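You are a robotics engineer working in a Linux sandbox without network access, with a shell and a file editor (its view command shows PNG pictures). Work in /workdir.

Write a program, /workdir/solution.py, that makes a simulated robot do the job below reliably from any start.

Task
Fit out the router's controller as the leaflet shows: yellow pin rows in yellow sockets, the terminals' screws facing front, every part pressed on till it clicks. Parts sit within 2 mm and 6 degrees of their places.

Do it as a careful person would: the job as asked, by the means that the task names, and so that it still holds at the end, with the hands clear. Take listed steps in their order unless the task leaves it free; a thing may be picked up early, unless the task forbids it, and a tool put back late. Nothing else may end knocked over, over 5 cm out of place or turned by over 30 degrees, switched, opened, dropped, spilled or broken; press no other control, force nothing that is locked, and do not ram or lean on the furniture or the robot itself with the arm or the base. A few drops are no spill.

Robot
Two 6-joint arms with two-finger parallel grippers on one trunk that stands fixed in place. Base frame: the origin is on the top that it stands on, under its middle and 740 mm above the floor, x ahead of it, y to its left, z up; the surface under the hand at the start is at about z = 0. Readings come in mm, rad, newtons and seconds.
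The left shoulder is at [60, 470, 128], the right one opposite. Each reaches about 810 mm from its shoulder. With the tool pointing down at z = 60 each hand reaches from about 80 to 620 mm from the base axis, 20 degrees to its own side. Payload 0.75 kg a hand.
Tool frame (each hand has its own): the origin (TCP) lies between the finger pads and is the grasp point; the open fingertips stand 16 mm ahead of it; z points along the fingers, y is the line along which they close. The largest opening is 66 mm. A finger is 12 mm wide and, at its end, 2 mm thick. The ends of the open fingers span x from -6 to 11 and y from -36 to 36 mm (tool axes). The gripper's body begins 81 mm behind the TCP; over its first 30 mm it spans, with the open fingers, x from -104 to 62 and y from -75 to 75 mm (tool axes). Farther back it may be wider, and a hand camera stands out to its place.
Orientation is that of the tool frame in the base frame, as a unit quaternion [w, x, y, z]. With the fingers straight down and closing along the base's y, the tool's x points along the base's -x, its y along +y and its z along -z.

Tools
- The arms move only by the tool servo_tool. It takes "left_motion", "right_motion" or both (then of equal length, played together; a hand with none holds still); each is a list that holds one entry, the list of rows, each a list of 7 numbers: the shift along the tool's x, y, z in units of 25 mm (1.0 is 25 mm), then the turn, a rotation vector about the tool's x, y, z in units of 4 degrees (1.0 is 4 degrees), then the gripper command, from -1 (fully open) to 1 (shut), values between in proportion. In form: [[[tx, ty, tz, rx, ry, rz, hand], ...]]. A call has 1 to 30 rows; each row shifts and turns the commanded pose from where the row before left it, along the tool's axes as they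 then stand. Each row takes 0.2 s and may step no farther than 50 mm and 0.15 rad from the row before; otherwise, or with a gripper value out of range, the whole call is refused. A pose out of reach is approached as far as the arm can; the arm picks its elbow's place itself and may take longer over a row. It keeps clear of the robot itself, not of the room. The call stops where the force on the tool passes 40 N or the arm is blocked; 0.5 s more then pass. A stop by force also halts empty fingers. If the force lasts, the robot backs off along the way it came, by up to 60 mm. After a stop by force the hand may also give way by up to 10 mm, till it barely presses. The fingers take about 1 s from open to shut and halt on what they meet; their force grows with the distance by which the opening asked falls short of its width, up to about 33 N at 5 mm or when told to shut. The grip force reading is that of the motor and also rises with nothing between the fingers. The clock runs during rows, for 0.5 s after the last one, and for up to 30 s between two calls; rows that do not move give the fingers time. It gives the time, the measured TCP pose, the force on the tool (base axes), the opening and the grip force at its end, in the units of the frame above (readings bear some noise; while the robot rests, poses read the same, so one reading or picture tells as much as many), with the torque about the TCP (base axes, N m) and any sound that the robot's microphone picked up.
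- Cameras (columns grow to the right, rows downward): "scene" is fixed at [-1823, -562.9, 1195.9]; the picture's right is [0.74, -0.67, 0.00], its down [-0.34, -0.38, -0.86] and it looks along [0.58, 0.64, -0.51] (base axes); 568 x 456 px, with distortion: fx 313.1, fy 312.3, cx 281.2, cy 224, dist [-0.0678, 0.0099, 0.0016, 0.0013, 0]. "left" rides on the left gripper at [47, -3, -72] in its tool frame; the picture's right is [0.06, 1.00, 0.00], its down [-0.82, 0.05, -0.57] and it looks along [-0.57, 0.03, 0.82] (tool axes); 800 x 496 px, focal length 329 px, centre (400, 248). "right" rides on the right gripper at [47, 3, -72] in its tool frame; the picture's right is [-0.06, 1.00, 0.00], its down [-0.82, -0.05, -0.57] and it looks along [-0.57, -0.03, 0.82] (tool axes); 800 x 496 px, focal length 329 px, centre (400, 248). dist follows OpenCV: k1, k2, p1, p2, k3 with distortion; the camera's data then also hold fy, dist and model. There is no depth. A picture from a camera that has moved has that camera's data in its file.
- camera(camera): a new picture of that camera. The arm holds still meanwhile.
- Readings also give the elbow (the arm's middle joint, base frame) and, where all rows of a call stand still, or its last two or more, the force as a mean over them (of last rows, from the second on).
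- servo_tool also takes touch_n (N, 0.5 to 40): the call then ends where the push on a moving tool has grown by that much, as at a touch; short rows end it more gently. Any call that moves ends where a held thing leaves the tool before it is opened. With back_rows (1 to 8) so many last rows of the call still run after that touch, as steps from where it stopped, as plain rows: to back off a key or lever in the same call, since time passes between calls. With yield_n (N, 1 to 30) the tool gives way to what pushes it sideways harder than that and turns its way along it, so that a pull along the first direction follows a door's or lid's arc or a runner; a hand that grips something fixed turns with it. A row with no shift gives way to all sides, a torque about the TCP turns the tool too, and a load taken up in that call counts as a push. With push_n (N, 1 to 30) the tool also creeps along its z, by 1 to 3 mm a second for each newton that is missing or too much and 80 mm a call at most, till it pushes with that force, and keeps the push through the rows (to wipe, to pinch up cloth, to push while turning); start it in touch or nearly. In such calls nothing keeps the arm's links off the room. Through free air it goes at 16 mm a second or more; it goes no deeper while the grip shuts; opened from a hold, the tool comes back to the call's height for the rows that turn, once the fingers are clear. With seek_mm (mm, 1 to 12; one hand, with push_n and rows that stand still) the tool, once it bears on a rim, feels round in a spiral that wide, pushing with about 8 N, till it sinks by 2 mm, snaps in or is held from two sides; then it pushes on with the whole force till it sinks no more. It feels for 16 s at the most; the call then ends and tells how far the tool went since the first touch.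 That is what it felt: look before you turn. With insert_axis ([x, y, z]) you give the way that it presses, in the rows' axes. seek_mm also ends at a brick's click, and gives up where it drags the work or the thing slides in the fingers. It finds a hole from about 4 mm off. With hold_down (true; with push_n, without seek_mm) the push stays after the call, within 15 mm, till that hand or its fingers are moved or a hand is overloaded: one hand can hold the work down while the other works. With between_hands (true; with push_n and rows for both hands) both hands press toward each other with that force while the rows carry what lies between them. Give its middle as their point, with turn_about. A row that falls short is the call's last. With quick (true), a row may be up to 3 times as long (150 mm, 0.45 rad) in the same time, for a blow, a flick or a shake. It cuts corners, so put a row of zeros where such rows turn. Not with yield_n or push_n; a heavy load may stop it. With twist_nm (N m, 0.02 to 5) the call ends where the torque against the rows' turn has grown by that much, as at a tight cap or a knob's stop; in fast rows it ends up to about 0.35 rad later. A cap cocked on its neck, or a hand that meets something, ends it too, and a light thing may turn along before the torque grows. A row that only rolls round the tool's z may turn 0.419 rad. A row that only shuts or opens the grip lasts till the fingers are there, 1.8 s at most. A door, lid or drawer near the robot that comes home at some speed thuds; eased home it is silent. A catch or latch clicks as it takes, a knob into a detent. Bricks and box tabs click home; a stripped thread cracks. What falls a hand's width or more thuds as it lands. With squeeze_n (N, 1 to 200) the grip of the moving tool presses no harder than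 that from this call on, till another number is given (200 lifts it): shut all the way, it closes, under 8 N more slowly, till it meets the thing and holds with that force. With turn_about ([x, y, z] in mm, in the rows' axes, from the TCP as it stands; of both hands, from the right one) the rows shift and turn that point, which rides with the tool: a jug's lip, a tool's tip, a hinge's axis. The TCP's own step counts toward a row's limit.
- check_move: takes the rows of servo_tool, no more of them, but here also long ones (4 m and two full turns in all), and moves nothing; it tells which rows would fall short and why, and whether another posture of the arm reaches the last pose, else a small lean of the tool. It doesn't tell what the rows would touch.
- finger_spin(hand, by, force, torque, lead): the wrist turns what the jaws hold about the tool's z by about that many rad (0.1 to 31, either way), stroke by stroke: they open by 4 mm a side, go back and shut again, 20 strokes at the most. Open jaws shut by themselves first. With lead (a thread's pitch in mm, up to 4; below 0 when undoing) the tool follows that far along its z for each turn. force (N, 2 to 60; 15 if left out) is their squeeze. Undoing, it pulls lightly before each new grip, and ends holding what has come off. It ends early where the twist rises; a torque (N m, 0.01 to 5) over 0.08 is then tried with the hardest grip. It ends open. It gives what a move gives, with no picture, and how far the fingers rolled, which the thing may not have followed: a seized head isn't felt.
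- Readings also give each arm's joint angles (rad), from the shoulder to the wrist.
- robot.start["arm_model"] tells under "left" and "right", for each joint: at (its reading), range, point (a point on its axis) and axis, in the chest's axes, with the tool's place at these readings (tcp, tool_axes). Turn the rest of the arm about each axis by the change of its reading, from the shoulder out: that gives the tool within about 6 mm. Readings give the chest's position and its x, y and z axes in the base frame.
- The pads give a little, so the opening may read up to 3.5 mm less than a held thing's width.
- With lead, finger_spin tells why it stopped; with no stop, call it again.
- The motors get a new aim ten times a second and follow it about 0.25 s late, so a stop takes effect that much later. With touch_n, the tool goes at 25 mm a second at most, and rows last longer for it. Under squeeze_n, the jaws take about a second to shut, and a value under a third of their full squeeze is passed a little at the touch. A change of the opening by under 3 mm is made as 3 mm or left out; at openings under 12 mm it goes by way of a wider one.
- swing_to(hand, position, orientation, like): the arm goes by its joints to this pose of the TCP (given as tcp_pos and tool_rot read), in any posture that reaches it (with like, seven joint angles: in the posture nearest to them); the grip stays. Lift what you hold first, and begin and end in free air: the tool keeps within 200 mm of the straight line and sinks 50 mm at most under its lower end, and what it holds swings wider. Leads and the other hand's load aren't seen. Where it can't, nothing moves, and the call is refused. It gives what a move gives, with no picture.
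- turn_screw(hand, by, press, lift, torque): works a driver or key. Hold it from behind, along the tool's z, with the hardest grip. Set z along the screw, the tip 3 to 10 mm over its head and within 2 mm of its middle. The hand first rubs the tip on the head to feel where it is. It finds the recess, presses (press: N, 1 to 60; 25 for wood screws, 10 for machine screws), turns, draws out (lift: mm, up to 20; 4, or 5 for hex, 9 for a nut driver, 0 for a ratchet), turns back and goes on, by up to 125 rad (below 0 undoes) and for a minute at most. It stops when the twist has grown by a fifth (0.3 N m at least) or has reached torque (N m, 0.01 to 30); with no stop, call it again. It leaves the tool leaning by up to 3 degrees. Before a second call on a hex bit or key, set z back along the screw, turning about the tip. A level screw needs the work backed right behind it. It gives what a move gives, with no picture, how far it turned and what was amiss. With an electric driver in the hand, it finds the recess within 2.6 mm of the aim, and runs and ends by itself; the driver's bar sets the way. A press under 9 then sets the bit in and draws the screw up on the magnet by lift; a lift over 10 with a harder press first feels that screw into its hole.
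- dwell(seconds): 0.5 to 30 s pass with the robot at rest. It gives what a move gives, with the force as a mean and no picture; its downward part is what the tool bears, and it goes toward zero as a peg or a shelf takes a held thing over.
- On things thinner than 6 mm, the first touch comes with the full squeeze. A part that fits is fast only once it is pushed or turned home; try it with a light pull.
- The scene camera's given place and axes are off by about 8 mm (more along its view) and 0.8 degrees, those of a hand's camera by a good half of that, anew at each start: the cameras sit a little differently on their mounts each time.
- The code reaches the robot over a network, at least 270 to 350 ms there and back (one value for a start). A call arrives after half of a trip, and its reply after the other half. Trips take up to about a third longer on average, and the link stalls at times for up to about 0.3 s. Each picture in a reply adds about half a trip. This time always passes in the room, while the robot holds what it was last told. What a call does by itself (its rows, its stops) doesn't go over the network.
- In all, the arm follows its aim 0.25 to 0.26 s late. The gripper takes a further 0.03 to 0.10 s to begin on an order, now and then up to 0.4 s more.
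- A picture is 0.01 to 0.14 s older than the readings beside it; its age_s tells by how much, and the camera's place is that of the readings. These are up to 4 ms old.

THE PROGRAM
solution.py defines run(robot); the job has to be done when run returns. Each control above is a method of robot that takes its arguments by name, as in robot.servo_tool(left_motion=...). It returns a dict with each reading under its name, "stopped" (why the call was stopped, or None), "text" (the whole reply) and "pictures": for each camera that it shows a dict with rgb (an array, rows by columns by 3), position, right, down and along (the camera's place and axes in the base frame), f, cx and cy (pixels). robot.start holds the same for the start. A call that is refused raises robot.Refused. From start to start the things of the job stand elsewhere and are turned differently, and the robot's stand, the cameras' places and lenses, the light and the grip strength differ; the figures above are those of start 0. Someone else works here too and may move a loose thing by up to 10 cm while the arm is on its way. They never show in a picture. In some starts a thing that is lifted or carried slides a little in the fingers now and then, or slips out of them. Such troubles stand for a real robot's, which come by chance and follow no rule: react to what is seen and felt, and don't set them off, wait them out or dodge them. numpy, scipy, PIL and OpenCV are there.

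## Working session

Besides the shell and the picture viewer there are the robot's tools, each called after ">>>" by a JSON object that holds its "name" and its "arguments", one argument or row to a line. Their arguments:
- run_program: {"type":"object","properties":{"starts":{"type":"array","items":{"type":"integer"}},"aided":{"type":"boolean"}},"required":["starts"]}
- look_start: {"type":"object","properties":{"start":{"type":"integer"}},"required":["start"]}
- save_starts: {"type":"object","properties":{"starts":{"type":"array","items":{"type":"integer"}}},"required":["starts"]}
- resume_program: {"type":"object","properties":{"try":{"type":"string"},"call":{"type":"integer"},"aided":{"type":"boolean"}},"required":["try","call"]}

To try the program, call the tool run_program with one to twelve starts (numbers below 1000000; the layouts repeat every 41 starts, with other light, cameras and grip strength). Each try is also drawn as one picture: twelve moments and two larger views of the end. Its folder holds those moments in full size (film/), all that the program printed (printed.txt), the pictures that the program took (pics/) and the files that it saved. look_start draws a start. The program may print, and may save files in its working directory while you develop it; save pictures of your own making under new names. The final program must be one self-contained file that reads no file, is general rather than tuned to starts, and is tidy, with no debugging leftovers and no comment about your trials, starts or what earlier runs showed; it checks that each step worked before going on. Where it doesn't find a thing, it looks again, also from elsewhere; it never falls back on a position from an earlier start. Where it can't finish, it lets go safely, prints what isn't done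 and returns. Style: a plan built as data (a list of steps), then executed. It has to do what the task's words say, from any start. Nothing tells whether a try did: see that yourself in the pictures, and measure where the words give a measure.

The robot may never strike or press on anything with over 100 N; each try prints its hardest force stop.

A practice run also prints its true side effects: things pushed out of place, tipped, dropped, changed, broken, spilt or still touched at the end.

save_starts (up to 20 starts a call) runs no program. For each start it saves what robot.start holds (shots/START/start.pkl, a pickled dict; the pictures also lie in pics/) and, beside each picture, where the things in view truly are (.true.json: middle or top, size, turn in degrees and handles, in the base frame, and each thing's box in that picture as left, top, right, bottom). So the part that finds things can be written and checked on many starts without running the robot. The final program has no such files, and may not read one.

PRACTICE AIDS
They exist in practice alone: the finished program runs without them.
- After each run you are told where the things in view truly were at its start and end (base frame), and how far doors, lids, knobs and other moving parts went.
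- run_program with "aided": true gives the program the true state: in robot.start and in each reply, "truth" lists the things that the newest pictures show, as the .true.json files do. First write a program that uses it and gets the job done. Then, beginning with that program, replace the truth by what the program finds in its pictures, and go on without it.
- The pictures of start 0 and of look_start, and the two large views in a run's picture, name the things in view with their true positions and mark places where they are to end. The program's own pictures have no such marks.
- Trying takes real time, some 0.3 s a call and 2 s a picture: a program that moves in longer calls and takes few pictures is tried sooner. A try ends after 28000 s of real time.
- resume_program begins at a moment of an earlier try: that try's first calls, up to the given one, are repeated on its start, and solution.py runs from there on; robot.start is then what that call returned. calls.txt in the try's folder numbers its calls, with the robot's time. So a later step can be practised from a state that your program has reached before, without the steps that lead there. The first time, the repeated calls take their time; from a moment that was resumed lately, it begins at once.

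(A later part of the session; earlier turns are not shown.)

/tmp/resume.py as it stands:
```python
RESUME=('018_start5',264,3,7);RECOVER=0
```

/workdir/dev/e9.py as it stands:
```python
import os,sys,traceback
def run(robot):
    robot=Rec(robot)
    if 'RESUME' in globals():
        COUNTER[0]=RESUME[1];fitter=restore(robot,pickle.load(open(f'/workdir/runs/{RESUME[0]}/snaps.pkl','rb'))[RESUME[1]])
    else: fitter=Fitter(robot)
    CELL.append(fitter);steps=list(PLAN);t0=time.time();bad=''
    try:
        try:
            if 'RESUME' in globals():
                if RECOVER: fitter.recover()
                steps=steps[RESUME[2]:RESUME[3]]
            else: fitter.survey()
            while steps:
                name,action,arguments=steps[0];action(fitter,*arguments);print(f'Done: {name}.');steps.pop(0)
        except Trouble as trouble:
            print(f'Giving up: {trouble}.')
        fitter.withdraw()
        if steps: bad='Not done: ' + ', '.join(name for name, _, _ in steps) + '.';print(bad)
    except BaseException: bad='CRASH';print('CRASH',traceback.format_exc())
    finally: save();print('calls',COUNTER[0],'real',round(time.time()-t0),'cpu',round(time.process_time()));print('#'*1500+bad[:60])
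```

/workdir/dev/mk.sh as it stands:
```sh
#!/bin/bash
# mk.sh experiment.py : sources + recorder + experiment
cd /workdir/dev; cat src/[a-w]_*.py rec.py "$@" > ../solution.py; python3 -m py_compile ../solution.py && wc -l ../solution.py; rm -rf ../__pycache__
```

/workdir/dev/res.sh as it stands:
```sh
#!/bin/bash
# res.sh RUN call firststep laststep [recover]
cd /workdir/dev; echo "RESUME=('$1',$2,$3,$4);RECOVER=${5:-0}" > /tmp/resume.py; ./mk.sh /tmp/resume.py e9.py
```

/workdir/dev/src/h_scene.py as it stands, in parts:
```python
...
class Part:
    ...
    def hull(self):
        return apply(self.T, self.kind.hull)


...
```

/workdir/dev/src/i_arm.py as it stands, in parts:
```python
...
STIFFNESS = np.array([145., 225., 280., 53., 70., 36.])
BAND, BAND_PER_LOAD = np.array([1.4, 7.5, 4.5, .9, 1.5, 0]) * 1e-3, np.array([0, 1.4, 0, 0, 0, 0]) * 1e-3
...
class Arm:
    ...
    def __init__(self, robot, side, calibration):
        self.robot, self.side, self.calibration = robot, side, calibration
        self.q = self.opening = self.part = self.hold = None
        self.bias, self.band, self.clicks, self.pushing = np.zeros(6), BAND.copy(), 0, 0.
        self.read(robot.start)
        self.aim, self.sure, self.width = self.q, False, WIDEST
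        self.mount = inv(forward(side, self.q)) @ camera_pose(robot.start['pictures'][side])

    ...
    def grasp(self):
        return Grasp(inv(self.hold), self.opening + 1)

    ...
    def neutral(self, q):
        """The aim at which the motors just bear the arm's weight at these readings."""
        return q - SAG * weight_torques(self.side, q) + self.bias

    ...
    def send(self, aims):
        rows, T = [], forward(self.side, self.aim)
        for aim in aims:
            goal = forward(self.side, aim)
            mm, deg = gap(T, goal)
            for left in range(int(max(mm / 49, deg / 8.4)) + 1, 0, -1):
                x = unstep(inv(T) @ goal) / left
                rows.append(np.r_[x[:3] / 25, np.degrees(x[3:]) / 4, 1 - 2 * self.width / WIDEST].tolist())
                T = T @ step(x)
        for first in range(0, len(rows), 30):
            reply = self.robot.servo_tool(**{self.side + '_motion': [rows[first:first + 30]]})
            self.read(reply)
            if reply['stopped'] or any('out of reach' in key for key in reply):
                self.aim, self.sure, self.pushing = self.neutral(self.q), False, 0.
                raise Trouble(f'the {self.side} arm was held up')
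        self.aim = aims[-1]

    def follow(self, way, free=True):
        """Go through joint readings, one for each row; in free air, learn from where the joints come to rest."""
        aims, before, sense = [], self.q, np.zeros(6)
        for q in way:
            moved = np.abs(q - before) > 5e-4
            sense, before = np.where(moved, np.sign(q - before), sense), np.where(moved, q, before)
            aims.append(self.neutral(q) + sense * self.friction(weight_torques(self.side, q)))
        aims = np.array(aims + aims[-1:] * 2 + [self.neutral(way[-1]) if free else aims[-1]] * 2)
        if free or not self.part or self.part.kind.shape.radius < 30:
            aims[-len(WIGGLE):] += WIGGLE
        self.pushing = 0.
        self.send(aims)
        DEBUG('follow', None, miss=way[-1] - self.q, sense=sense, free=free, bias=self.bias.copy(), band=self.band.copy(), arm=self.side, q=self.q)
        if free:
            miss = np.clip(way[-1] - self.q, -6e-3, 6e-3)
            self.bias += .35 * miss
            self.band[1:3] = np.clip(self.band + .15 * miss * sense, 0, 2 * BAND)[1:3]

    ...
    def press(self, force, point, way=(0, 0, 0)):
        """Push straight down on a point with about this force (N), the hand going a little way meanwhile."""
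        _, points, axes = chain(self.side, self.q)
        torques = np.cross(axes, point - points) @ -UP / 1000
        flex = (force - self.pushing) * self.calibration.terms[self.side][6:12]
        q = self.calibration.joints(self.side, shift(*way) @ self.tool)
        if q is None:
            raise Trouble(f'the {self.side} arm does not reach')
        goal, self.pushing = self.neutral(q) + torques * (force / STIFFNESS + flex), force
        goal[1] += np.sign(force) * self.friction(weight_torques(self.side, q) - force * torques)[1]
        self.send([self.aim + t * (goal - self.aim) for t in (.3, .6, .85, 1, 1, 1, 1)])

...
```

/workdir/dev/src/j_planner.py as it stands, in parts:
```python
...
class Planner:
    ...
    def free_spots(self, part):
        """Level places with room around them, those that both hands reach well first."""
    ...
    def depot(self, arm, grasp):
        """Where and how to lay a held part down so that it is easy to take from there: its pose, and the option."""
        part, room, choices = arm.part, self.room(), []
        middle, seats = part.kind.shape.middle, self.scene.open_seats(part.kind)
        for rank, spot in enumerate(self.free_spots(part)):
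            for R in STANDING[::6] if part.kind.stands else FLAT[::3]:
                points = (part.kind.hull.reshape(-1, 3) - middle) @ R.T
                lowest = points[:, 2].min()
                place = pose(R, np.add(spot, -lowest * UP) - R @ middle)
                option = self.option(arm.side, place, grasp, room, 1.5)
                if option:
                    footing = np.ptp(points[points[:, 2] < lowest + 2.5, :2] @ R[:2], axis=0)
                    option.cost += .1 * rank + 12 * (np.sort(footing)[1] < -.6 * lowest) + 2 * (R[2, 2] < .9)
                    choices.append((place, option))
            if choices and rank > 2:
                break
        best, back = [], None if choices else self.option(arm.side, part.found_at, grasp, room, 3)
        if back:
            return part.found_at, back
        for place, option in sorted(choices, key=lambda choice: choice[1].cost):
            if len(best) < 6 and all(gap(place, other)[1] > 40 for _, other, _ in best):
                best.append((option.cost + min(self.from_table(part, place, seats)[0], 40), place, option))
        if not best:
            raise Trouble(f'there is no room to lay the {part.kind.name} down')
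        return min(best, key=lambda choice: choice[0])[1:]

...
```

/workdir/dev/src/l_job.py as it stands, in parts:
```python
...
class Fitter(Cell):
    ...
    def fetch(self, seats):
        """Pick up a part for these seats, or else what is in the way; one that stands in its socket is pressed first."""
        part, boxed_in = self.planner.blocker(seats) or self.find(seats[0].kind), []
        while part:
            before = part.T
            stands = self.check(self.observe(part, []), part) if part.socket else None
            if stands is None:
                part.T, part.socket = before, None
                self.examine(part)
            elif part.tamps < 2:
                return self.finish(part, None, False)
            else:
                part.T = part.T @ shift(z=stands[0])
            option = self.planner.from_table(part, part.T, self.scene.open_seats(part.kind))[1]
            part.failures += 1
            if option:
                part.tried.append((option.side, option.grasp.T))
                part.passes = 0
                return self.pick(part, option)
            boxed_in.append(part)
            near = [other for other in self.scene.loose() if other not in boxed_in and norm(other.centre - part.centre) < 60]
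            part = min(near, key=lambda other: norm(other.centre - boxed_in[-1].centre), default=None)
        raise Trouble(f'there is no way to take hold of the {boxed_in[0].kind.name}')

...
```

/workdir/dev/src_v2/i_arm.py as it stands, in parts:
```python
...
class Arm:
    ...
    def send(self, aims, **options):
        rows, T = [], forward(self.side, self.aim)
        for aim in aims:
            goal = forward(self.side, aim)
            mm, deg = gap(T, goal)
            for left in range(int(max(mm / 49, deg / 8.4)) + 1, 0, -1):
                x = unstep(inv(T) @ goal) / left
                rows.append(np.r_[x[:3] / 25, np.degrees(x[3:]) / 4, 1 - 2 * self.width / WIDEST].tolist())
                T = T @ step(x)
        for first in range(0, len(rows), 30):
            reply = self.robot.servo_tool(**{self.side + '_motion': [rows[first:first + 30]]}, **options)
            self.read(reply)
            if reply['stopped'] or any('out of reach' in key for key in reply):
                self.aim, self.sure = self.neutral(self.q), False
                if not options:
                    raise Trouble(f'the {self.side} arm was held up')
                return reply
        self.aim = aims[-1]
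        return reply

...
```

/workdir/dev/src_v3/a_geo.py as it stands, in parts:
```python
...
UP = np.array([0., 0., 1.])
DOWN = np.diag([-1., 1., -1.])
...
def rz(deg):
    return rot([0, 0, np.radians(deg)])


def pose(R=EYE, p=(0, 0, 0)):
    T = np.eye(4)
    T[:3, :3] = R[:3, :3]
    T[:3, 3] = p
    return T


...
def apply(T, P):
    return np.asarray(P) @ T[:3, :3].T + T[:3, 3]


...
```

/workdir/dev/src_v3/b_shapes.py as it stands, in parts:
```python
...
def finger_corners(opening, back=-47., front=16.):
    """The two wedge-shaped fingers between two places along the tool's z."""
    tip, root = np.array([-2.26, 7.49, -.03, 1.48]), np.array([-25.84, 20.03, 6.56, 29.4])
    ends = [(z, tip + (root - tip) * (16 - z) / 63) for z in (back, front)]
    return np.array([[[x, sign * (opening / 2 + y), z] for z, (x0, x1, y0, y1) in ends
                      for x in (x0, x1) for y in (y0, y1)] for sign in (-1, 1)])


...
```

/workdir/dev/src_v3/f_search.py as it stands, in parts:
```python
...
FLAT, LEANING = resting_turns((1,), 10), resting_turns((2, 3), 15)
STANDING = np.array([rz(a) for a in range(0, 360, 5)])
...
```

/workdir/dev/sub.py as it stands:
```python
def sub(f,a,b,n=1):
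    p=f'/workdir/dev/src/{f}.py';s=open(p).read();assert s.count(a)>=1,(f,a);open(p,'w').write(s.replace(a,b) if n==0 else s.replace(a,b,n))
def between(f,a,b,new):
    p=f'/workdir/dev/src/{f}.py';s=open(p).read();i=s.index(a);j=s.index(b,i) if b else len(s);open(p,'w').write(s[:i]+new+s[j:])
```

```bash
cd /workdir/dev; cat src/h_scene.py src/d_models.py
```

```text
# ---------------------------------------------------------------- what lies on the table

PLATES = {'board': (BOARD, 'board', (124, 190), 10, range(-12, 13, 4)),
          'mat': (MAT, 'mat', (170, 190), 10, range(-12, 13, 4)),
          'cover': (KINDS['cover'].shape, 'cream', (88, 196), 3, range(0, 180, 5))}
BOARD_HULL = np.concatenate([BOARD.corners[:-20], [block(*slab(12.2, 24.4, 10, 18.6, y)) + [-50, 0, 0] for y in (68, 24, -20, -66)]])
LEAFLET_HULL = np.array([[[x, y, z] for z, xs in ((0, (0, 193)), (266, (134, 140))) for x in xs for y in (-211, 211)]], float)


class Part:
    """One of the kit's parts. socket is the seating that it was last let go at; seat is set once it is home."""

    def __init__(self, kind, sighting=None):
        self.kind, self.facing = kind, 0.
        self.socket = self.seat = None
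        self.failures, self.passes, self.tamps, self.tried = 0, 0, 0, []
        self.T = self.found_at = self.distance = self.trust = None
        if sighting:
            self.update(sighting)

    def update(self, sighting):
        self.T, self.distance, self.trust = sighting.T, sighting.distance, sighting.trust

    def face(self, shot):
        """Weigh up on which side a terminal's screws show, and turn its pose round if they are on the other."""
        shape, turned = self.kind.shape, self.T @ pose(rz(180))
        pixels, colours, area = patch(shape, self.T, shot)
        bare = SUITS[MATERIAL[self.kind.colours[0]], colours]
        for sign, T in ((1, self.T), (-1, turned)):
            screws = (painted(shape, T, shot, pixels) == MATERIAL['screw']) & (colours >= 0)
            self.facing += sign * area * (.7 - bare[screws]).sum() / 20
        if self.facing < 0:
            self.T, self.facing = turned, -self.facing

    def doubt(self, side, grasp):
        """What speaks against a grasp because much the same one has been tried on this part before."""
        return 1.5 * sum(side == other and gap(T, grasp.T)[1] < 20 for other, T in self.tried)

    @property
    def centre(self):
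        return apply(self.T, self.kind.shape.middle)

    @property
    def hull(self):
        return apply(self.T, self.kind.hull)


class Scene:
    """The fixtures and the parts, as the pictures have shown them."""

    def __init__(self):
        self.calibration = Calibration()
        self.mounts, self.greys, self.parts, self.mistaken = {}, {}, [], []
        self.leaflet = None

    def fixture(self, name):
        return self.calibration.mark(name) if name in self.calibration.marks else None

    def goal(self, seating):
        return self.fixture('board') @ seating.seat.T @ seating.twin

    def obstacles(self, *without):
        bodies = [apply(T, hull) for T, hull in ((self.fixture('board'), BOARD_HULL), (self.fixture('mat'), MAT.corners),
                                                 (self.leaflet, LEAFLET_HULL)) if T is not None]
        return np.concatenate([NOTHING] + bodies + [part.hull for part in self.parts if part not in without])

    def ground(self, point):
        for name, half in (('board', (62, 95)), ('mat', (85, 95))):
            T = self.fixture(name)
            if T is not None and (np.abs(apply(inv(T), point)[:2]) < half).all():
                return 10.
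        return 0.

    def place(self, shot, others=NOTHING):
        shot.place(self.calibration.tool(shot.side, shot.q), self.mounts[shot.side], others)

    def sight(self, name, shot, T, covariance, reaches):
        """Fit a flat thing to a picture and, if it is borne out, let it improve the calibration."""
        shape = PLATES[name][0]
        others = np.concatenate([NOTHING] + [part.hull for part in self.parts if part.kind.shape is not shape])
        fits = [shot.fit(shape, T @ pose(rz(a)), covariance, reaches, others) for a in ((0, 180) if name == 'cover' else (0,))]
        T, covariance, edges = max(fits, key=lambda found: found[2])
        if edges < .5 or np.trace(covariance[:3, :3]) > 2:
            return None
        self.calibration.note(name, shape, shot, T, covariance)
        return T

    def calibrate(self, shots):
        """Find board, mat and cover in the pictures and fit the arms' errors to them."""
        self.calibration.sightings.clear()
        for shot in shots:
            self.place(shot)
            for name, (_, colour, size, height, turns) in PLATES.items():
                T, score = find_plate([shot], SUITS[MATERIAL[colour]], size, height, turns)
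                if score > (.55 if name == 'cover' else .3):
                    self.sight(name, shot, T, spread(15, 3), (12, 12, 9, 7, 5, 3, 2, 2))
        for _ in range(2):
            self.calibration.solve(6)
            self.calibration.sightings.clear()
            for shot in shots:
                self.place(shot)
                for name in list(self.calibration.marks):
                    self.sight(name, shot, self.fixture(name), spread(8, 2), (9, 6, 4, 3, 2, 2))
        self.calibration.solve(4)
        for shot in shots:
            self.place(shot)

    def find_leaflet(self, shots):
        """The leaflet's foot looks like the wall's, so the best line at each distance is tried and the outline decides."""
        paper = np.maximum(SUITS[MATERIAL['cream']], 1 - GROUND)
        found = []
        for near in np.arange(self.fixture('board')[0, 3] + 70, 640, 45):
            T, score = find_plate(shots, paper, (36, 420), 0, range(-24, 25, 2), near, near + 45)
            T = T @ shift(-18) @ SHEET_LEAN
            for reach in (9, 6, 4):
                for shot in shots:
                    T = shot.fit(SHEET, T, spread([3, 3, .1], [.03, .03, .8]), (reach,))[0]
            edges = [shot.fit(SHEET, T, spread(4, 1), (8, 5, 3, 2))[2] for shot in shots]
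            found.append((np.mean(np.sort(edges)[-3:]) + .3 * score, T @ inv(SHEET_LEAN)))
        self.leaflet = max(found, key=lambda pair: pair[0])[1]

    def rest(self, kind, T, shot):
        """Slide a pose along the line of sight till the part lies on what is under it, and level it if it nearly is."""
        middle = kind.shape.middle
        if kind.stands or norm(lean(T)) < .25:
            T = nudge(T, np.r_[0, 0, 0, lean(T)], apply(T, middle))
        ray = apply(T, middle) - shot.camera[:3, 3]
        lowest = apply(T, kind.hull)[..., 2].min()
        raised, low = (shift(*(ray * (height - lowest) / min(ray[2], -20))) @ T for height in (10, 0))
        return raised if self.ground(apply(raised, middle)) else low

    def locate(self, kind, shot, centre, former=None, effort=1):
        """Search a picture for a part's pose near a point; with more effort, also around the runners-up."""
        shape, found = kind.shape, []

        def weigh(starts):
            for T in starts:
                seen = Sighting(kind, shot, self.rest(kind, T, shot), spread(3, 2 if kind.stands else 7), T)
                seen.score *= 1 - .15 * np.clip((np.degrees(norm(lean(seen.T))) - 12) / 8, 0, 1) - .04 * (seen.T[2, 2] < -.9)
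                found.append(seen)
            return max(found, key=lambda seen: seen.score)

        starts = [] if former is None else [former]
        if kind.stands:
            best = weigh(starts + sweep(shape, shot, centre, STANDING, 16, 24 if kind.name == 'cover' else 12, 5))
            return weigh([best.T, best.T @ pose(rz(180))])
        best = weigh(starts + sweep(shape, shot, centre, FLAT, 14, 12, 6) + sweep(shape, shot, centre, LEANING, 14, 12, 1 + 2 * effort))
        tried = []
        for _ in range(effort):
            fresh = [seen for seen in found if all(gap(seen.T, T)[1] > 12 for T in tried)]
            if not fresh or (tried and best.trust > .7):
                break
            tried.append(max(fresh, key=lambda seen: seen.score).T)
            best = weigh(sweep(shape, shot, apply(tried[-1], shape.middle), NEARBY @ tried[-1][:3, :3], 4, 17, 3))
        return best

    def spots(self, kind, shot, masked):
        """Where patches of a part's colours lie that nothing known accounts for."""
        mask = np.isin(LIKELIEST[shot.index], [MATERIAL[colour] for colour in kind.colours]) & ~masked
        count, labels = cv2.connectedComponents(cv2.dilate(mask.astype(np.uint8), np.ones((5, 5), np.uint8)))
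        areas, us, vs = (np.bincount(labels[mask], weights, count) for weights in (None, columns, rows))
        found = []
        for i in np.flatnonzero(areas > 12):
            pixel = np.array([us[i], vs[i]]) / areas[i]
            point = shot.ground(pixel, self.ground(shot.ground(pixel, 20)) + (14 if kind.stands else 9))
            far = norm(point - shot.camera[:3, 3])
            size = areas[i] * (far / FOCAL) ** 2
            if kind.area < size < 5 * kind.shape.radius ** 2 and -40 < point[0] < 660 and abs(point[1]) < 500 and far < 520:
                found.append(point)
        return found

    def board_mask(self, shot, kind, board):
        """The pixels where the board itself has a part's colours."""
        alike = {'black': list(COLOURS), 'green': ['teal'], 'red': ['orange']}.get(kind.colours[0], [])
        alike += ['gold', 'yellow', 'orange'] * bool({'yellow', 'orange'} & set(kind.colours)) + list(kind.colours)
        pieces = np.isin(BOARD.material[:-1], [MATERIAL[m] for m in alike])
        pieces &= (BOARD.half[:, 0] < 25) | (kind.colours[0] == 'black')
        return shot.covered(apply(board, BOARD.corners[pieces]), 4)

    def loose(self, kind=None):
        return [part for part in self.parts if not part.seat and kind in (None, part.kind)]

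    def open_seats(self, kind):
        return [seat for seat in SEATS if seat.kind is kind and all(part.seat is not seat for part in self.parts)]

    def notice(self, shot, least=.15):
        """Add the parts that a picture shows for the first time, or better than before."""
        fixed = shot.covered(np.concatenate([apply(self.leaflet, LEAFLET_HULL), STAND]), 3) | (shot.hidden > 0)
        for kind in filter(self.open_seats, KINDS.values()):
            known = shot.covered([body for part in self.parts if part.trust > .65 or part.seat for body in part.hull], 4)
            complete = sum(part.trust > .65 for part in self.loose(kind)) >= len(self.open_seats(kind))
            for point in self.spots(kind, shot, fixed | known | self.board_mask(shot, kind, self.fixture('board'))):
                part = Part(kind, self.locate(kind, shot, point))
                doubtful = complete or any(other.kind is kind and norm(other.centre - part.centre) < 15 for other in self.mistaken)
                rivals = [other for other in self.parts if norm(other.centre - part.centre) < 13 + 7 * (other.kind is kind)]
                if part.trust > max([.55 if doubtful else least] + [2 if other.seat else other.trust for other in rivals]):
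                    self.parts = [other for other in self.parts if other not in rivals] + [part]
        for kind in KINDS.values():
            ranked, wanted = sorted(self.loose(kind), key=lambda part: -part.trust), len(self.open_seats(kind))
            spare = ranked[wanted + any(part.trust < .6 for part in ranked[:wanted]):]
            self.parts = [part for part in self.parts if part not in spare or (wanted and part.trust > .55)]

    def follow(self, part, shot, covariance, span, others=NOTHING, turns=(EYE,)):
        """A fresh sighting of a part that is near where it was thought to be, perhaps after one of some turns."""
        shape, cells = part.kind.shape, 26 if part.kind.name == 'cover' else 17
        found = [Sighting(part.kind, shot, part.T, covariance, None, others)]
        for T in sweep(shape, shot, part.centre, [R @ part.T[:3, :3] for R in turns], span, cells, min(len(turns), 3)):
            prior = part.T if len(turns) == 1 else T
            found.append(Sighting(part.kind, shot, prior, covariance, T, apply(shift(*apply(T, shape.middle) - part.centre), others)))
        return max(found, key=lambda seen: seen.score)


# ---------------------------------------------------------------- the kit (board frame: x away from the robot, y left)

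def board_pieces():
    pieces = [box('board', 0, 0, 123.9, 189.9, 4.4, 10), box('teal', 0, 0, 133.5, 199.4, 0, 4.4),
              box('teal', 0, 0, 59.3, 228, 0, 2.5), box('black', -5, -41, 6.3, 21.1, 10, 18.1),
              box('metal', -5, -74, 11.8, 11.8, 10, 21.5), disc('metal', -5, -74, 4.45, 21.5, 44.9),
              disc('metal', -5, -74, 3, 44.9, 57.6)]
    for y in (46, 0, -46):
        pieces += [box('yellow', 34, y + 6.35, 23, 4.1, 10, 18.1), box('black', 34, y - 6.35, 23, 4.1, 10, 18.1),
                   disc('metal', 34, y, 2.85, 10, 15.9)]
    for side, colour in ((-1, 'yellow'), (1, 'black')):
        pieces += [box(colour, -5 + side * 7.62, 8, 4.1, 40.8, 10, 18.1),
                   box('black', -5, 66 + side * 7.62, 15.3, 4.1, 10, 18.1)]
        for x in (-21, 53):
            pieces += [disc('gold', x, side * 91, 3.9, 10, 41.2), disc('gold', x, side * 91, 2.1, 41.2, 47.1)]
    for y, long, colour in ((68, 24.35, 'green'), (24, 24.35, 'green'), (-20, 24.35, 'green'), (-66, 18.35, 'orange')):
        pieces.append(box(colour, -55.2, y, 1.8, long, 10, 18.6))
        for side in (-1, 1):
            pieces += [box(colour, -50, y + side * (long / 2 - .9), 12.2, 1.8, 10, 18.6),
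                       box(colour, -44.8, y + side * (long / 4 + 1.03), 1.8, long / 2 - 2.06, 10, 18.6)]
    return pieces


def pin_rows(along, spacing, length, top, colours):
    """Two headers with their pins, running along x or y."""
    pieces = []
    for side, colour in zip((1, -1), colours):
        for material, long, wide, z in ((colour, length, 2.55, (6.1, top)), ('pins', length - 1.7, .8, (0, 6.1))):
            pieces.append(box(material, 0, side * spacing, long, wide, *z) if along == 'x'
                          else box(material, side * spacing, 0, wide, long, *z))
    return pieces


def driver_pieces():
    return (pin_rows('x', 6.35, 20.1, 8.6, ('yellow', 'black'))
            + [box('purple', 0, 0, 20.25, 15.3, 8.6, 10.17), box('yellow', 0, 7.1, 20.1, 1.1, 10.17, 10.5),
               box('metal', 0, 0, 14.2, 11.1, 10.17, 13.2), box('black', 0, 0, 13, 10.9, 13.2, 13.3)]
            + [box('metal', i * 3.23, 0, 1.28, 11.1, 13.2, 21.96) for i in range(-2, 3)]
            + [box('black', i * 3.21, 0, 1.34, 10.9, 13.2, 21.85) for i in range(-2, 3)])


def module_pieces():
    return (pin_rows('y', 7.62, 38.1, 8.8, ('black', 'yellow'))
            + [box('red', 0, 0, 17.9, 44.2, 8.8, 10.27), box('yellow', -8.1, 0, 1.8, 38.1, 10.27, 10.95),
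               box('metal', 0, -4.4, 13.1, 23.2, 10.27, 15.9), box('metal', 0, 18.1, 7.35, 8, 10.27, 14.4)])


def relay_pieces():
    return pin_rows('x', 7.62, 12.6, 9.3, ('black', 'black')) + [box('blue', 0, 0, 15.5, 19.6, 9.3, 23.95)]


def fuse_pieces():
    return ([box('yellow', 0, 0, 3.3, 19, 6.6, 16.85), box('yellow', 0, 0, 4.7, 18.9, 16.85, 19)]
            + [box('metal', 0, side * 4.6, .5, 5.3, 0, 6.6) for side in (-1, 1)])


def terminal_pieces(colour, length, screws):
    pieces = [box(colour, 0, 0, 11.85, length, 8.25, 21.85), box(colour, 0, 0, 7.6, length - 2.85, 0, 8.25),
              box(colour, 2.7, 0, 5.4, 2.3, 0, 8.25)]
    for y in screws:
        pieces += [box('black', 0, y, 4.2, 3.2, 21.8, 21.9), box('screw', -5.95, y, .3, 2.7, 13.8, 16.5)]
    return pieces


def cover_pieces():
    pieces = [box('cream', 0, 0, 87.9, 195.9, 0, 3), disc('hole', 0, 0, 16.9, 2.9, 3.05),
              disc('hole', -21, -74, 5.1, 2.9, 3.05)]
    for side in (-1, 1):
        pieces += [box('cream', side * 21.9, 0, 2.8, 46.6, 3, 14.9), box('cream', 0, side * 21.9, 46.6, 2.8, 3, 14.9)]
        pieces += [disc('hole', x, side * 91, 2.25, 2.9, 3.05) for x in (-37, 37)]
    return pieces


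class Kind:
    """One sort of part: its shape, the boxes it may be gripped on (with a cost for each axis) and the boxes it fills.

    It is spotted by a patch of its colours of at least the given area (mm2); vivid is how well its colours
    stand out at best. twins are the turns about its upright axis after which it fits its place as well.
    """

    def __init__(self, name, pieces, colours, area, vivid, pads, hull, twins=(0,), stands=False):
        self.name, self.colours, self.area, self.vivid, self.stands = name, colours, area, vivid, stands
        self.shape = Shape(pieces, max(1.2, np.max([piece[5:] for piece in pieces]) / 33))
        self.pads = [(axis, block(*extents), cost) for extents, costs in pads for axis, cost in costs.items()]
        self.hull = np.array([block(*extents) for extents in hull])
        self.twins = [pose(rz(a)) for a in twins]
        self.foot = self.hull[self.hull[..., 2] < .1]


def slab(length, width, bottom, top, y=0.):
    return (-length / 2, length / 2), (y - width / 2, y + width / 2), (bottom, top)


def terminal(name, colour, length, screws):
    body = slab(12, length, 8.2, 22)
    return Kind(name, terminal_pieces(colour, length, screws), (colour,), 70, .7, [(body, EITHER)],
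                [body, slab(10.8, length - 2.85, 0, 8.2)])


EITHER, ACROSS_X = {0: 0, 1: 0}, {0: 0}
HEATSINK, DRIVER_PCB = slab(14.2, 11.1, 10.2, 22), slab(20.3, 15.3, 6.1, 10.2)
CAN, MODULE_PCB = slab(13.1, 23.2, 10.3, 16, -4.4), slab(18, 44.3, 6.1, 10.3)
RELAY_BODY, FUSE_BODY, COLLAR = slab(15.6, 19.7, 9.2, 24), slab(4.7, 19, 6.6, 19), slab(46.6, 46.6, 3, 15)
FAN_BODY, KNOB_BODY = slab(40, 40, 0, 28), slab(20, 20, 0, 18)
KINDS = {kind.name: kind for kind in [
    Kind('module', module_pieces(), ('red',), 60, .4, [(CAN, ACROSS_X), (MODULE_PCB, ACROSS_X), (slab(18, 44.3, 8.8, 10.3), {1: 0})],
         [CAN, MODULE_PCB, slab(7.4, 8, 10.3, 14.4, 18.1), slab(16, 36.4, 0, 6.1)]),
    Kind('knob', [disc('red', 0, 0, 10, 0, 16.2), disc('red', 0, 0, 8.8, 16.2, 17.9)], ('red',), 100, .7, [(KNOB_BODY, ACROSS_X)], [KNOB_BODY], range(0, 360, 30), True),
    Kind('relay', relay_pieces(), ('blue',), 90, .6, [(RELAY_BODY, EITHER)], [RELAY_BODY, slab(12.6, 17.8, 0, 9.2)], (0, 180)),
    terminal('motor terminal', 'green', 22.7, (-7.58, -2.53, 2.53, 7.58)),
    terminal('power terminal', 'orange', 16.9, (-3.53, 3.53)),
    Kind('fuse', fuse_pieces(), ('yellow',), 90, .6, [(FUSE_BODY, EITHER)], [FUSE_BODY, slab(1, 14.5, 0, 6.6)], (0, 180)),
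    Kind('driver', driver_pieces(), ('purple', 'yellow', 'gold'), 25, .3, [(HEATSINK, {0: 1.2, 1: 0}), (DRIVER_PCB, EITHER)],
         [HEATSINK, DRIVER_PCB, slab(18.6, 13.5, 0, 6.1)]),
    Kind('fan', [box('black', 0, 0, 39.7, 39.7, 0, 27.7), disc('cream', 0, 0, 7.7, 27.6, 27.8)], ('black',), 500, .4,
         [(FAN_BODY, EITHER)], [FAN_BODY], (0, 90, 180, 270), True),
    Kind('cover', cover_pieces(), ('cream',), 3000, .45, [(COLLAR, EITHER)], [COLLAR, slab(88, 196, 0, 3)], stands=True),
]}

BOARD = Shape(board_pieces(), 2.)
MAT = Shape([box('mat', 0, 0, 170, 190, 0, 10), box('black', 0, -63, 7, 22, 10, 17)], 4.)
SHEET = Shape([box('cream', 0, 0, 1, 420, 0, 297)], 8.)
SHEET_LEAN = pose(ry(27))


class Seat:
    """Where a part's origin is on the board when it is pressed home, and how far above that it first touches."""

    def __init__(self, kind, x, y, z, entry):
        self.kind, self.T, self.entry = KINDS[kind], shift(x, y, z), entry


SEATS = [*(Seat('driver', 34, y, 12, 6.5) for y in (46, 0, -46)),
         Seat('module', -5, 8, 12, 6.5), Seat('relay', -5, 66, 12, 6.5), Seat('fuse', -5, -41, 11.5, 7),
         *(Seat('motor terminal', -50, y, 10.7, 8.2) for y in (68, 24, -20)), Seat('power terminal', -50, -66, 10.7, 8.2),
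         Seat('cover', 16, 0, 41.2, 6), Seat('fan', 16, 0, 44.2, 12), Seat('knob', -5, -74, 46, 12)]
```

```bash
cd /workdir/dev; cat rec.py; cat sm.py; cat chk.py; cat sub.py; cat src/g_calibration.py; ls /workdir/runs | tail -8
```

```text
# ---- dev recorder
import pickle, time
LOG=[];COUNTER=[0]
class Rec:
    def __init__(s,robot): s.r=robot; s.start=robot.start; s.Refused=robot.Refused; LOG.append(dict(kind='start',o={k:v for k,v in robot.start.items() if k!='pictures'}))
    def __getattr__(s,n):
        f=getattr(s.r,n)
        def g(**k):
            if CELL: SNAPS[COUNTER[0]]=snapshot(CELL[0])
            t=time.time(); o=f(**k); COUNTER[0]+=1
            LOG.append(dict(kind=n,args=k,o={a:b for a,b in o.items() if a!='pictures'},real=time.time()-t,call=COUNTER[0],cpu=time.process_time())); return o
        return g
def note(**k): LOG.append(dict(kind='note',**k))
def save(): pickle.dump(LOG,open('log.pkl','wb'));pickle.dump(SNAPS,open('snaps.pkl','wb'))
CELL=[];SNAPS={}
def snapshot(c):
    sc=c.scene
    return pickle.dumps(dict(terms=sc.calibration.terms,marks=sc.calibration.marks,scene={k:v for k,v in vars(sc).items() if k not in('calibration','parts','mistaken')},
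        parts=[{**vars(p),'kind':p.kind.name,'seat':SEATS.index(p.seat) if p.seat else None,'socket':(SEATS.index(p.socket.seat),p.socket.twin) if p.socket else None} for p in sc.parts],
        arms={s:{**{k:v for k,v in vars(a).items() if k not in('robot','calibration')},'part':sc.parts.index(a.part) if a.part in sc.parts else None} for s,a in c.arms.items()}))
def restore(robot,blob):
    d=pickle.loads(blob);c=Fitter.__new__(Fitter);c.searched=[];sc=c.scene=Scene();sc.calibration.terms=d['terms'];sc.calibration.marks=d['marks'];vars(sc).update(d['scene']);c.arms={}
    for v in d['parts']:
        p=Part.__new__(Part);vars(p).update(v);p.kind=KINDS[v['kind']];p.seat=None if v['seat'] is None else SEATS[v['seat']];sc.parts.append(p);p.tamps=v.get('tamps',0);p.socket=None
        k=v.get('socket') or (p.seat and (v['seat'],inv(sc.fixture('board')@p.seat.T)@p.T))
        if k: p.socket=Option(0,0,Grasp(EYE,0),0);p.socket.seat,p.socket.twin=SEATS[k[0]],k[1]
    for s,v in d['arms'].items():
        a=c.arms[s]=Arm.__new__(Arm);vars(a).update(v);a.robot=robot;a.calibration=sc.calibration;a.part=None if v['part'] is None else sc.parts[v['part']]
    c.planner=Planner(sc,c.arms);return c
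def f6(T): return np.r_[T[:3,3],np.degrees(rotvec(T))].round(1).tolist()
def DEBUG(tag,shot,**k):
    e=dict(kind='debug',tag=tag,call=COUNTER[0]);txt=''
    if shot is not None: e.update(side=shot.side,q=shot.q,opening=shot.opening,tool=shot.tool,camera=shot.camera,bodies=shot.bodies)
    for a,b in k.items():
        if a=='seen': e.update(T=b.T,trust=b.trust,covariance=b.covariance);txt+=f' trust {b.trust:.2f} share {b.share:.2f}'
        elif a=='kind': e['name']=b.name;txt+=' '+b.name
        elif a=='scene':
            e.update(mounts=b.mounts,greys=b.greys,terms={s:x.copy() for s,x in b.calibration.terms.items()},marks={s:x.copy() for s,x in b.calibration.marks.items()},leaflet=b.leaflet,parts=[(p.kind.name,p.T,p.trust) for p in b.parts])
            txt+=f" board {b.calibration.marks['board'].round(2)} "+' '.join(f'{p.kind.name[:3]}{p.centre.round().astype(int).tolist()}{p.trust:.2f}' for p in b.parts).replace(', ',',')
        else:
            e[a]=b
            if a not in('before','T','covariance'): txt+=f' {a} {np.round(b,2).tolist() if isinstance(b,(float,np.ndarray,np.floating)) else b}'
    if 'before' in e:
        F=shot.tool if tag in('inspect','close_in') else np.eye(4);m=KINDS[e['name']].shape.middle if 'name' in e else np.zeros(3);x=offset(e['T'],e['before'],m)
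        txt+=f" moved {np.r_[x[:3]@F[:3,:3],np.degrees(x[3:]@F[:3,:3])].round(1).tolist()}"
    LOG.append(e)
    if tag not in('survey','follow'): print(COUNTER[0],tag+txt,flush=True)
# sm.py run [from to] : compact log
import sys,re,glob
f=glob.glob(f'/workdir/runs/{sys.argv[1]}*/printed.txt')
for p in sorted(f):
    L=[l.rstrip() for l in open(p) if l.strip()]
    if len(f)>1: print('==',p.split('/')[-2])
    short=lambda l:l.replace(' trust ',' t').replace(' share ',' s').replace(', ',',').replace(' covered False','').replace(' covered True','').replace('miss miss','miss').replace('gauge miss','gauge').replace(' side ',' ').replace('motor terminal','motor').replace('power terminal','power').replace(' moved ',' ').replace('.0,',',').replace('.0]',']')
    if len(sys.argv)>3:
        a,b=int(sys.argv[2]),int(sys.argv[3]);n=0
        for l in L:
            m=re.match(r'(\d+) ',l);n=int(m[1]) if m else n
            if a<=n<=b and not (' board edges' in l and float(l.split()[3])>.6 and len(sys.argv)==4): print(short(l)[:200])
        continue
    out='';g=0;F=''
    for l in L:
        w=l.split()
        if w[0].isdigit():
            if w[1]=='PICK': out+=f"\n{w[0]} {w[2][:6]}{l.split(' at ')[1].split(' tilt')[0].replace('.0','').replace(' ','')}/{float(l.split(' tilt ')[1].split()[0]):.0f} {l.split(' side ')[1][0]}"
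            elif w[1] in('PASS','PUT','TAMP','SEAT'): out+=f' {w[0]}{w[1].lower()}';g=0
            elif w[1]=='gauge': g+=1
            elif w[1]=='search': out+=' ?'
            elif w[1]=='pressed': F=w[3]
            elif w[1]=='SEATED': out+=f" g{g} F{F} {'ok' if w[3]=='True' else 'NOCLICK'} ";F=''
            elif w[1]=='STANDS': out+=' ['+w[2][:3]+(' None]' if w[-1]=='None' else ' %.1f %.0f]'%(lambda v:(v[0],(v[1]**2+v[2]**2)**.5))(eval(l.split('stands ')[1])))
        elif w[0]!='Done:' and w[0][0]!='#': out+=' !'+l.replace('Backing off: ','').replace('the ','')[:300 if 'File' in l or 'Error' in l else 60]
    print(out.strip())
# chk.py RUN : last truth of every seat (aided logs), relative to the surveyed board shifted by the mean miss
from dv import *
import os
for d in sorted(glob.glob(f'/workdir/runs/{sys.argv[1]}*')):
    L=pickle.load(open(d+'/log.pkl','rb'));S=[e for e in L if e['kind']=='debug' and e['tag']=='surveyed']
    if not S: continue
    c=Calibration();c.marks=S[0]['marks'];B=c.mark('board');last={}
    for e in L:
        o=e.get('o')
        if isinstance(o,dict) and isinstance(o.get('truth'),list):
            for t in o['truth']:
                p=apply(inv(B),np.array(t['centre']))
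                for i,s in enumerate(SEATS):
                    if s.kind.name in t['name'] and norm(p[:2]-s.T[:2,3])<9 and p[2]<70: last[i]=(p[:2]-s.T[:2,3],t)
    m=np.median([v[0] for v in last.values()],0) if last else 0;yaw=np.degrees(np.arctan2(B[1,0],B[0,0]))
    print(os.path.basename(d),np.round(m,1),' '.join(f"{SEATS[i].kind.name[:3]}:"+(f"{norm(last[i][0]-m):.0f}/{(last[i][1]['yaw']+90-yaw+180)%360-180:.0f}/{last[i][1]['tilt']}/{last[i][1]['foot_top_z'][1]:.0f}" if i in last else '??') for i in range(len(SEATS))))
def sub(f,a,b,n=1):
    p=f'/workdir/dev/src/{f}.py';s=open(p).read();assert s.count(a)>=1,(f,a);open(p,'w').write(s.replace(a,b) if n==0 else s.replace(a,b,n))
def between(f,a,b,new):
    p=f'/workdir/dev/src/{f}.py';s=open(p).read();i=s.index(a);j=s.index(b,i) if b else len(s);open(p,'w').write(s[:i]+new+s[j:])


# ---------------------------------------------------------------- calibration

def weight_torques(side, q):
    """What the arm's own weight loads each joint with (N m)."""
    tool, points, axes = chain(side, q)
    s, e, w = points[[0, 2, 3]]
    masses = np.array([.8, .8, .67])[:, None]
    centres = np.array([s + .68 * (e - s), e + .58 * (w - e), w + 70 * tool[:3, 2] - 15 * tool[:3, 0]])
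    beyond = np.arange(6)[:, None] <= [1, 3, 5]
    moments = np.cross(centres - points[:, None], -9.81e-3 * masses * UP)
    return np.einsum('jmk,jk,jm->j', moments, axes, beyond)


class Calibration:
    """Where the hands truly are for given readings, fitted to all sightings of things that lie still on the table.

    Each arm has six joint offsets, six joint sags and a small shift and turn of the hand on the wrist.
    """
    USUAL = np.r_[np.zeros(9), .025, .025, np.zeros(7)]
    SPREAD = np.r_[[.035] * 6, 1e-4, .004, .004, .015, .015, .015, [.6] * 3, [.004] * 3]

    def __init__(self):
        self.terms = {side: self.USUAL.copy() for side in SHOULDER}
        self.marks, self.sightings = {}, []

    def true_joints(self, side, q):
        return q + self.terms[side][:6] + self.terms[side][6:12] * weight_torques(side, q)

    def tool(self, side, q):
        return forward(side, self.true_joints(side, q)) @ step(self.terms[side][12:])

    def joints(self, side, T):
        """The readings at which the tool truly has this pose, or None."""
        q = inverse(side, T @ inv(step(self.terms[side][12:])))
        if q is None:
            return None
        reading = q
        for _ in range(2):
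            reading = reading + q - self.true_joints(side, reading)
        return reading

    def mark(self, name):
        x, y, turn = self.marks[name]
        return pose(about_z(turn), (x, y, 0))

    def note(self, name, shape, shot, T, covariance):
        self.marks.setdefault(name, np.r_[T[:2, 3], np.arctan2(T[1, 0], T[0, 0])])
        self.sightings.append((name, shape.middle, shot.side, shot.q, weight_torques(shot.side, shot.q),
                               inv(shot.tool) @ T, np.linalg.inv(4 * covariance + spread(.4, .08))))

    def solve(self, rounds=2):
        names = list(self.marks)
        arms = {side: slice(18 * i, 18 * i + 18) for i, side in enumerate(self.terms)}
        marks = {name: slice(36 + 3 * i, 39 + 3 * i) for i, name in enumerate(names)}
        firm = np.r_[self.SPREAD ** -2, self.SPREAD ** -2, np.full(3 * len(names), 1e-4)]
        for _ in range(rounds):
            H = np.diag(firm)
            b = firm * np.concatenate([self.USUAL - x for x in self.terms.values()] + [np.zeros(3 * len(names))])
            for name, middle, side, q, load, relative, weight in self.sightings:
                terms = self.terms[side]
                tool, points, axes = chain(side, q + terms[:6] + terms[6:12] * load)
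                seen, R = tool @ step(terms[12:]) @ relative, tool[:3, :3].T
                miss, at = offset(seen, self.mark(name), middle), apply(seen, middle)
                by_joint = np.c_[np.cross(axes, at - points), axes]
                J = np.zeros((len(b), 6))
                J[arms[side]] = np.r_[by_joint, by_joint * load[:, None], np.c_[R, 0 * R],
                                      np.c_[np.cross(R, at - tool[:3, 3]), R]]
                J[marks[name]] = -np.eye(6)[[0, 1, 5]]
                weighted = J @ weight / (1 + np.sqrt(miss @ weight @ miss) / 4)
                H, b = H + weighted @ J.T, b - weighted @ miss
            change = np.linalg.solve(H, b)
            for side in arms:
                self.terms[side] += change[arms[side]]
            for name in marks:
                self.marks[name] += change[marks[name]]
016_start0
016_start3
016_start5
017_start3
018_start0
018_start3
018_start5
019_start5
```

```bash
cd /workdir/dev; cat > /tmp/ed.py <<'EOF'
from sub import *
sub('i_arm',"self.bias, self.band, self.clicks, self.pushing = np.zeros(6), BAND.copy(), 0, 0.","self.bias, self.band, self.clicks = np.zeros(6), BAND.copy(), 0")
sub('i_arm',"self.aim, self.sure, self.pushing = self.neutral(self.q), False, 0.","self.aim, self.sure = self.neutral(self.q), False")
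sub('i_arm',"        self.pushing = 0.\n","")
sub('i_arm',"        flex = (force - self.pushing) * self.calibration.terms[self.side][6:12]\n","")
sub('i_arm',"goal, self.pushing = self.neutral(q) + torques * (force / STIFFNESS + flex), force","goal = self.neutral(q) + torques * force / STIFFNESS")
sub('j_planner',"""                if option:
                    option.seat, option.twin = seat, twin
""","""                if option:
                    option.seat, option.twin = seat, twin
                    option.cost += 10 * (1 + grasp.T[2, 2])
""")
between('j_planner',"        for rank, spot in enumerate(self.free_spots(part)):","            if choices and rank > 2:",'''        turns = [*(STANDING[::6] if part.kind.stands else FLAT[::3]), *(rz(a) @ DOWN @ grasp.T[:3, :3].T for a in range(0, 360, 90))]
        for rank, spot in enumerate(self.free_spots(part)):
            for R in turns:
                points = (part.kind.hull.reshape(-1, 3) - middle) @ R.T
                lowest = points[:, 2].min()
                fall = max(lowest - 1 - ((apply(grasp.T, finger_corners(grasp.width + 4.5)) - middle) @ R[2]).min(), 0)
                place = pose(R, np.add(spot, (fall - lowest) * UP) - R @ middle)
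                option = self.option(arm.side, place, grasp, room, 1.5) if fall < 20 else None
                if option:
                    footing = np.ptp(points[points[:, 2] < lowest + 2.5, :2] @ R[:2], axis=0)
                    option.cost += .1 * rank + 12 * (np.sort(footing)[1] < -.6 * lowest) + 2 * (R[2, 2] < .9) + 3 * fall
                    choices.append((place, option))
''')
EOF
python3 /tmp/ed.py 2>&1 || (cp /tmp/ed.py ./ed_tmp.py; python3 ed_tmp.py; rm ed_tmp.py); grep -n "pushing\|fall" src/*.py | head; sed -i "s/print('#'\*1500+bad\[:60\])/print('#'*1200+bad[:60])/" e9.py; ./res.sh 018_start5 264 3 7; python3 sm.py 019 264 330
```

```text
Traceback (most recent call last):
  File "/tmp/ed.py", line 1, in <module>
    from sub import *
ModuleNotFoundError: No module named 'sub'
src/j_planner.py:62:def shortfall(value, wanted):
src/j_planner.py:118:            openings.append((penalty + 2.5 * shortfall(beside, 2.7), opening))
src/j_planner.py:122:        penalty += 4 * shortfall(Solids(apply(T, HAND_BODY)).clearance(ROBOT, 40), 40)
src/j_planner.py:123:        return Option(cost + penalty + shortfall(body, 15) + .4 * shortfall(tips, 2), side, grasp, opening)
src/j_planner.py:191:                choices.append((penalty + 2.5 * shortfall(fingers, 4) + shortfall(body, 20), taker.width + spare))
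src/j_planner.py:238:                    spots.append((6 * shortfall(spare, 50) + np.hypot((x - 240) / 200, y / 130), (x, y, level)))
src/j_planner.py:250:                fall = max(lowest - 1 - ((apply(grasp.T, finger_corners(grasp.width + 4.5)) - middle) @ R[2]).min(), 0)
src/j_planner.py:251:                place = pose(R, np.add(spot, (fall - lowest) * UP) - R @ middle)
src/j_planner.py:252:                option = self.option(arm.side, place, grasp, room, 1.5) if fall < 20 else None
src/j_planner.py:255:                    option.cost += .1 * rank + 12 * (np.sort(footing)[1] < -.6 * lowest) + 2 * (R[2, 2] < .9) + 3 * fall
2234 ../solution.py
264 SEAT fuse left cost 1.79 y -41.0 opening 19.3 tool [-0.5,3.6,30.2,108.6,110.1,-30.9]
267 inspect fuse t0.23 s0.79 px 1.77 gain 1.2400000095367432 [-0,-0,-0,-0,0,0]
268 witness fuse t0.19 s0.34 [0,0.5,0.4,-0.7,-0.1,0]
268 gauge [-1.1,-0.18,31.14] worst 1.12 tilt 0.17
270 inspect fuse t0.38 s0.79 px 1.75 gain 1.100000023841858 [-0,0,-0,-0,-0,0]
271 witness fuse t0.18 s0.26 [0,0.6,0.4,-1.2,-0.1,0.1]
271 gauge [0.03,1.14,13.5] worst 1.14 tilt 0.08
274 inspect fuse t0.58 s0.79 px 2.34 gain 1.149999976158142 [-0.4,-0,0.3,-0.4,-1.8,0.4]
275 witness fuse t0.29 s0.24 [-0.1,1.1,0.4,1.4,0,0.1]
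275 gauge [-0.4,1.27,5.92] worst 1.34 tilt 0.1
278 inspect fuse t0.43 s0.79 px 1.54 gain 1.1100000143051147 [-0,-0,-0,-0,-0,0]
279 witness fuse t0.41 s0.31 [-0.1,-0,-0.2,-0.2,-0,0.1]
279 gauge [-0.36,-0.34,6.14] worst 0.5 tilt 0.03
280 pressed force 9 clicks 0 z 48.26
281 pressed force 16 clicks 0 z 48.27
282 pressed force 23 clicks 0 z 48.15
283 pressed force 29 clicks 0 z 47.44
285 inspect fuse t0.49 s0.77 px 10.4 gain 1.5 [-1.5,-0,-1.7,0.2,0.7,-1.3]
286 witness fuse t0.26 s0.21 [-0.3,0.8,-0.1,1.8,0.4,0.1]
286 gauge [1.7,-1.91,5.63] worst 2.72 tilt 0.48
288 inspect fuse t0.56 s0.77 px 3.36 gain 1.350000023841858 [-0.6,-0.1,-0,1.5,-1.3,-1.3]
289 witness fuse t0.12 s0.22 [-0.2,0.3,-0.2,1.4,0,-0]
289 gauge [0.63,0.07,15.36] worst 0.68 tilt 0.32
292 inspect fuse t0.63 s0.77 px 0.54 gain 0.9900000095367432 [0,0,0,0,-0,0]
293 witness fuse t0.23 s0.21 [-0.3,0.4,-0.3,1.1,0.1,0.1]
293 gauge [0.31,-0.03,6.54] worst 0.32 tilt 0.0
294 pressed force 9 clicks 0 z 46.38
295 pressed force 16 clicks 0 z 46.24
296 pressed force 23 clicks 0 z 46.33
297 pressed force 29 clicks 0 z 46.13
299 inspect fuse t0.55 s0.76 px 4.24 gain 1.1699999570846558 [0.5,-0,-0.2,1.5,3.4,-0.4]
300 witness fuse t0.15 s0.14 [-0.1,1.5,0.5,5,-0,0.3]
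300 gauge [1.45,-8.4,9.15] worst 8.53 tilt 0.33
302 inspect fuse t0.56 s0.76 px 5.94 gain 1.0399999618530273 [0,0,-0,0,-0,0]
303 witness fuse t0.00 s0.12 [-0.1,1.7,0.7,4.2,-0.1,0.2]
303 gauge [0.32,1.29,13.62] worst 1.33 tilt 0.05
306 inspect fuse t0.46 s0.76 px 6.08 gain 1.090000033378601 [0,0,-0,0,-0,0]
307 witness fuse t0.18 s0.14 [-0.2,1.7,0.6,5.8,-0.1,0.4]
307 gauge [0.92,1.7,5.39] worst 1.94 tilt 0.02
310 inspect fuse t0.49 s0.76 px 6.09 gain 1.0700000524520874 [0,0,-0,0,-0,0]
311 witness fuse t0.17 s0.14 [-0.1,1.5,0.7,6.3,0,0.4]
311 gauge [-0.16,1.31,4.98] worst 1.32 tilt 0.04
312 pressed force 9 clicks 0 z 45.72
313 pressed force 16 clicks 0 z 45.63
314 pressed force 23 clicks 0 z 45.61
316 inspect fuse t0.25 s0.76 px 2.09 gain 1.1200000047683716 [-0,0,-0,0,-0,-0]
317 witness fuse t0.00 s0.12 [0,1.8,1,4.9,-0.2,0.3]
317 gauge [2.02,-4.7,9.86] worst 5.17 tilt 0.33
319 inspect fuse t0.31 s0.76 px 4.62 gain 1.0800000429153442 [0,0,-0,0,-0,-0]
320 witness fuse t0.00 s0.09 [0,1.7,1,2.2,-0.2,0.1]
320 gauge [-0.1,-1.18,16.4] worst 1.19 tilt 0.02
323 inspect fuse t0.49 s0.75 px 2.29 gain 1.159999966621399 [-0,0.3,-0.3,-0.6,-1.1,1]
324 witness fuse t0.19 s0.10 [-0.1,1.5,0.5,6.5,-0.1,0.4]
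324 gauge [-0.08,-1.26,5.7] worst 1.28 tilt 0.25
325 pressed force 9 clicks 0 z 44.71
326 pressed force 16 clicks 0 z 44.73
327 pressed force 23 clicks 0 z 44.8
329 inspect fuse t0.50 s0.74 px 8.17 gain 1.1699999570846558 [-0.7,0.2,-0.7,-0.2,3.1,1]
330 witness fuse t0.04 s0.05 [-0,0.9,0.4,1.9,-0.2,-0.1]
330 gauge [-1.43,0.68,5.39] worst 1.89 tilt 0.67
```

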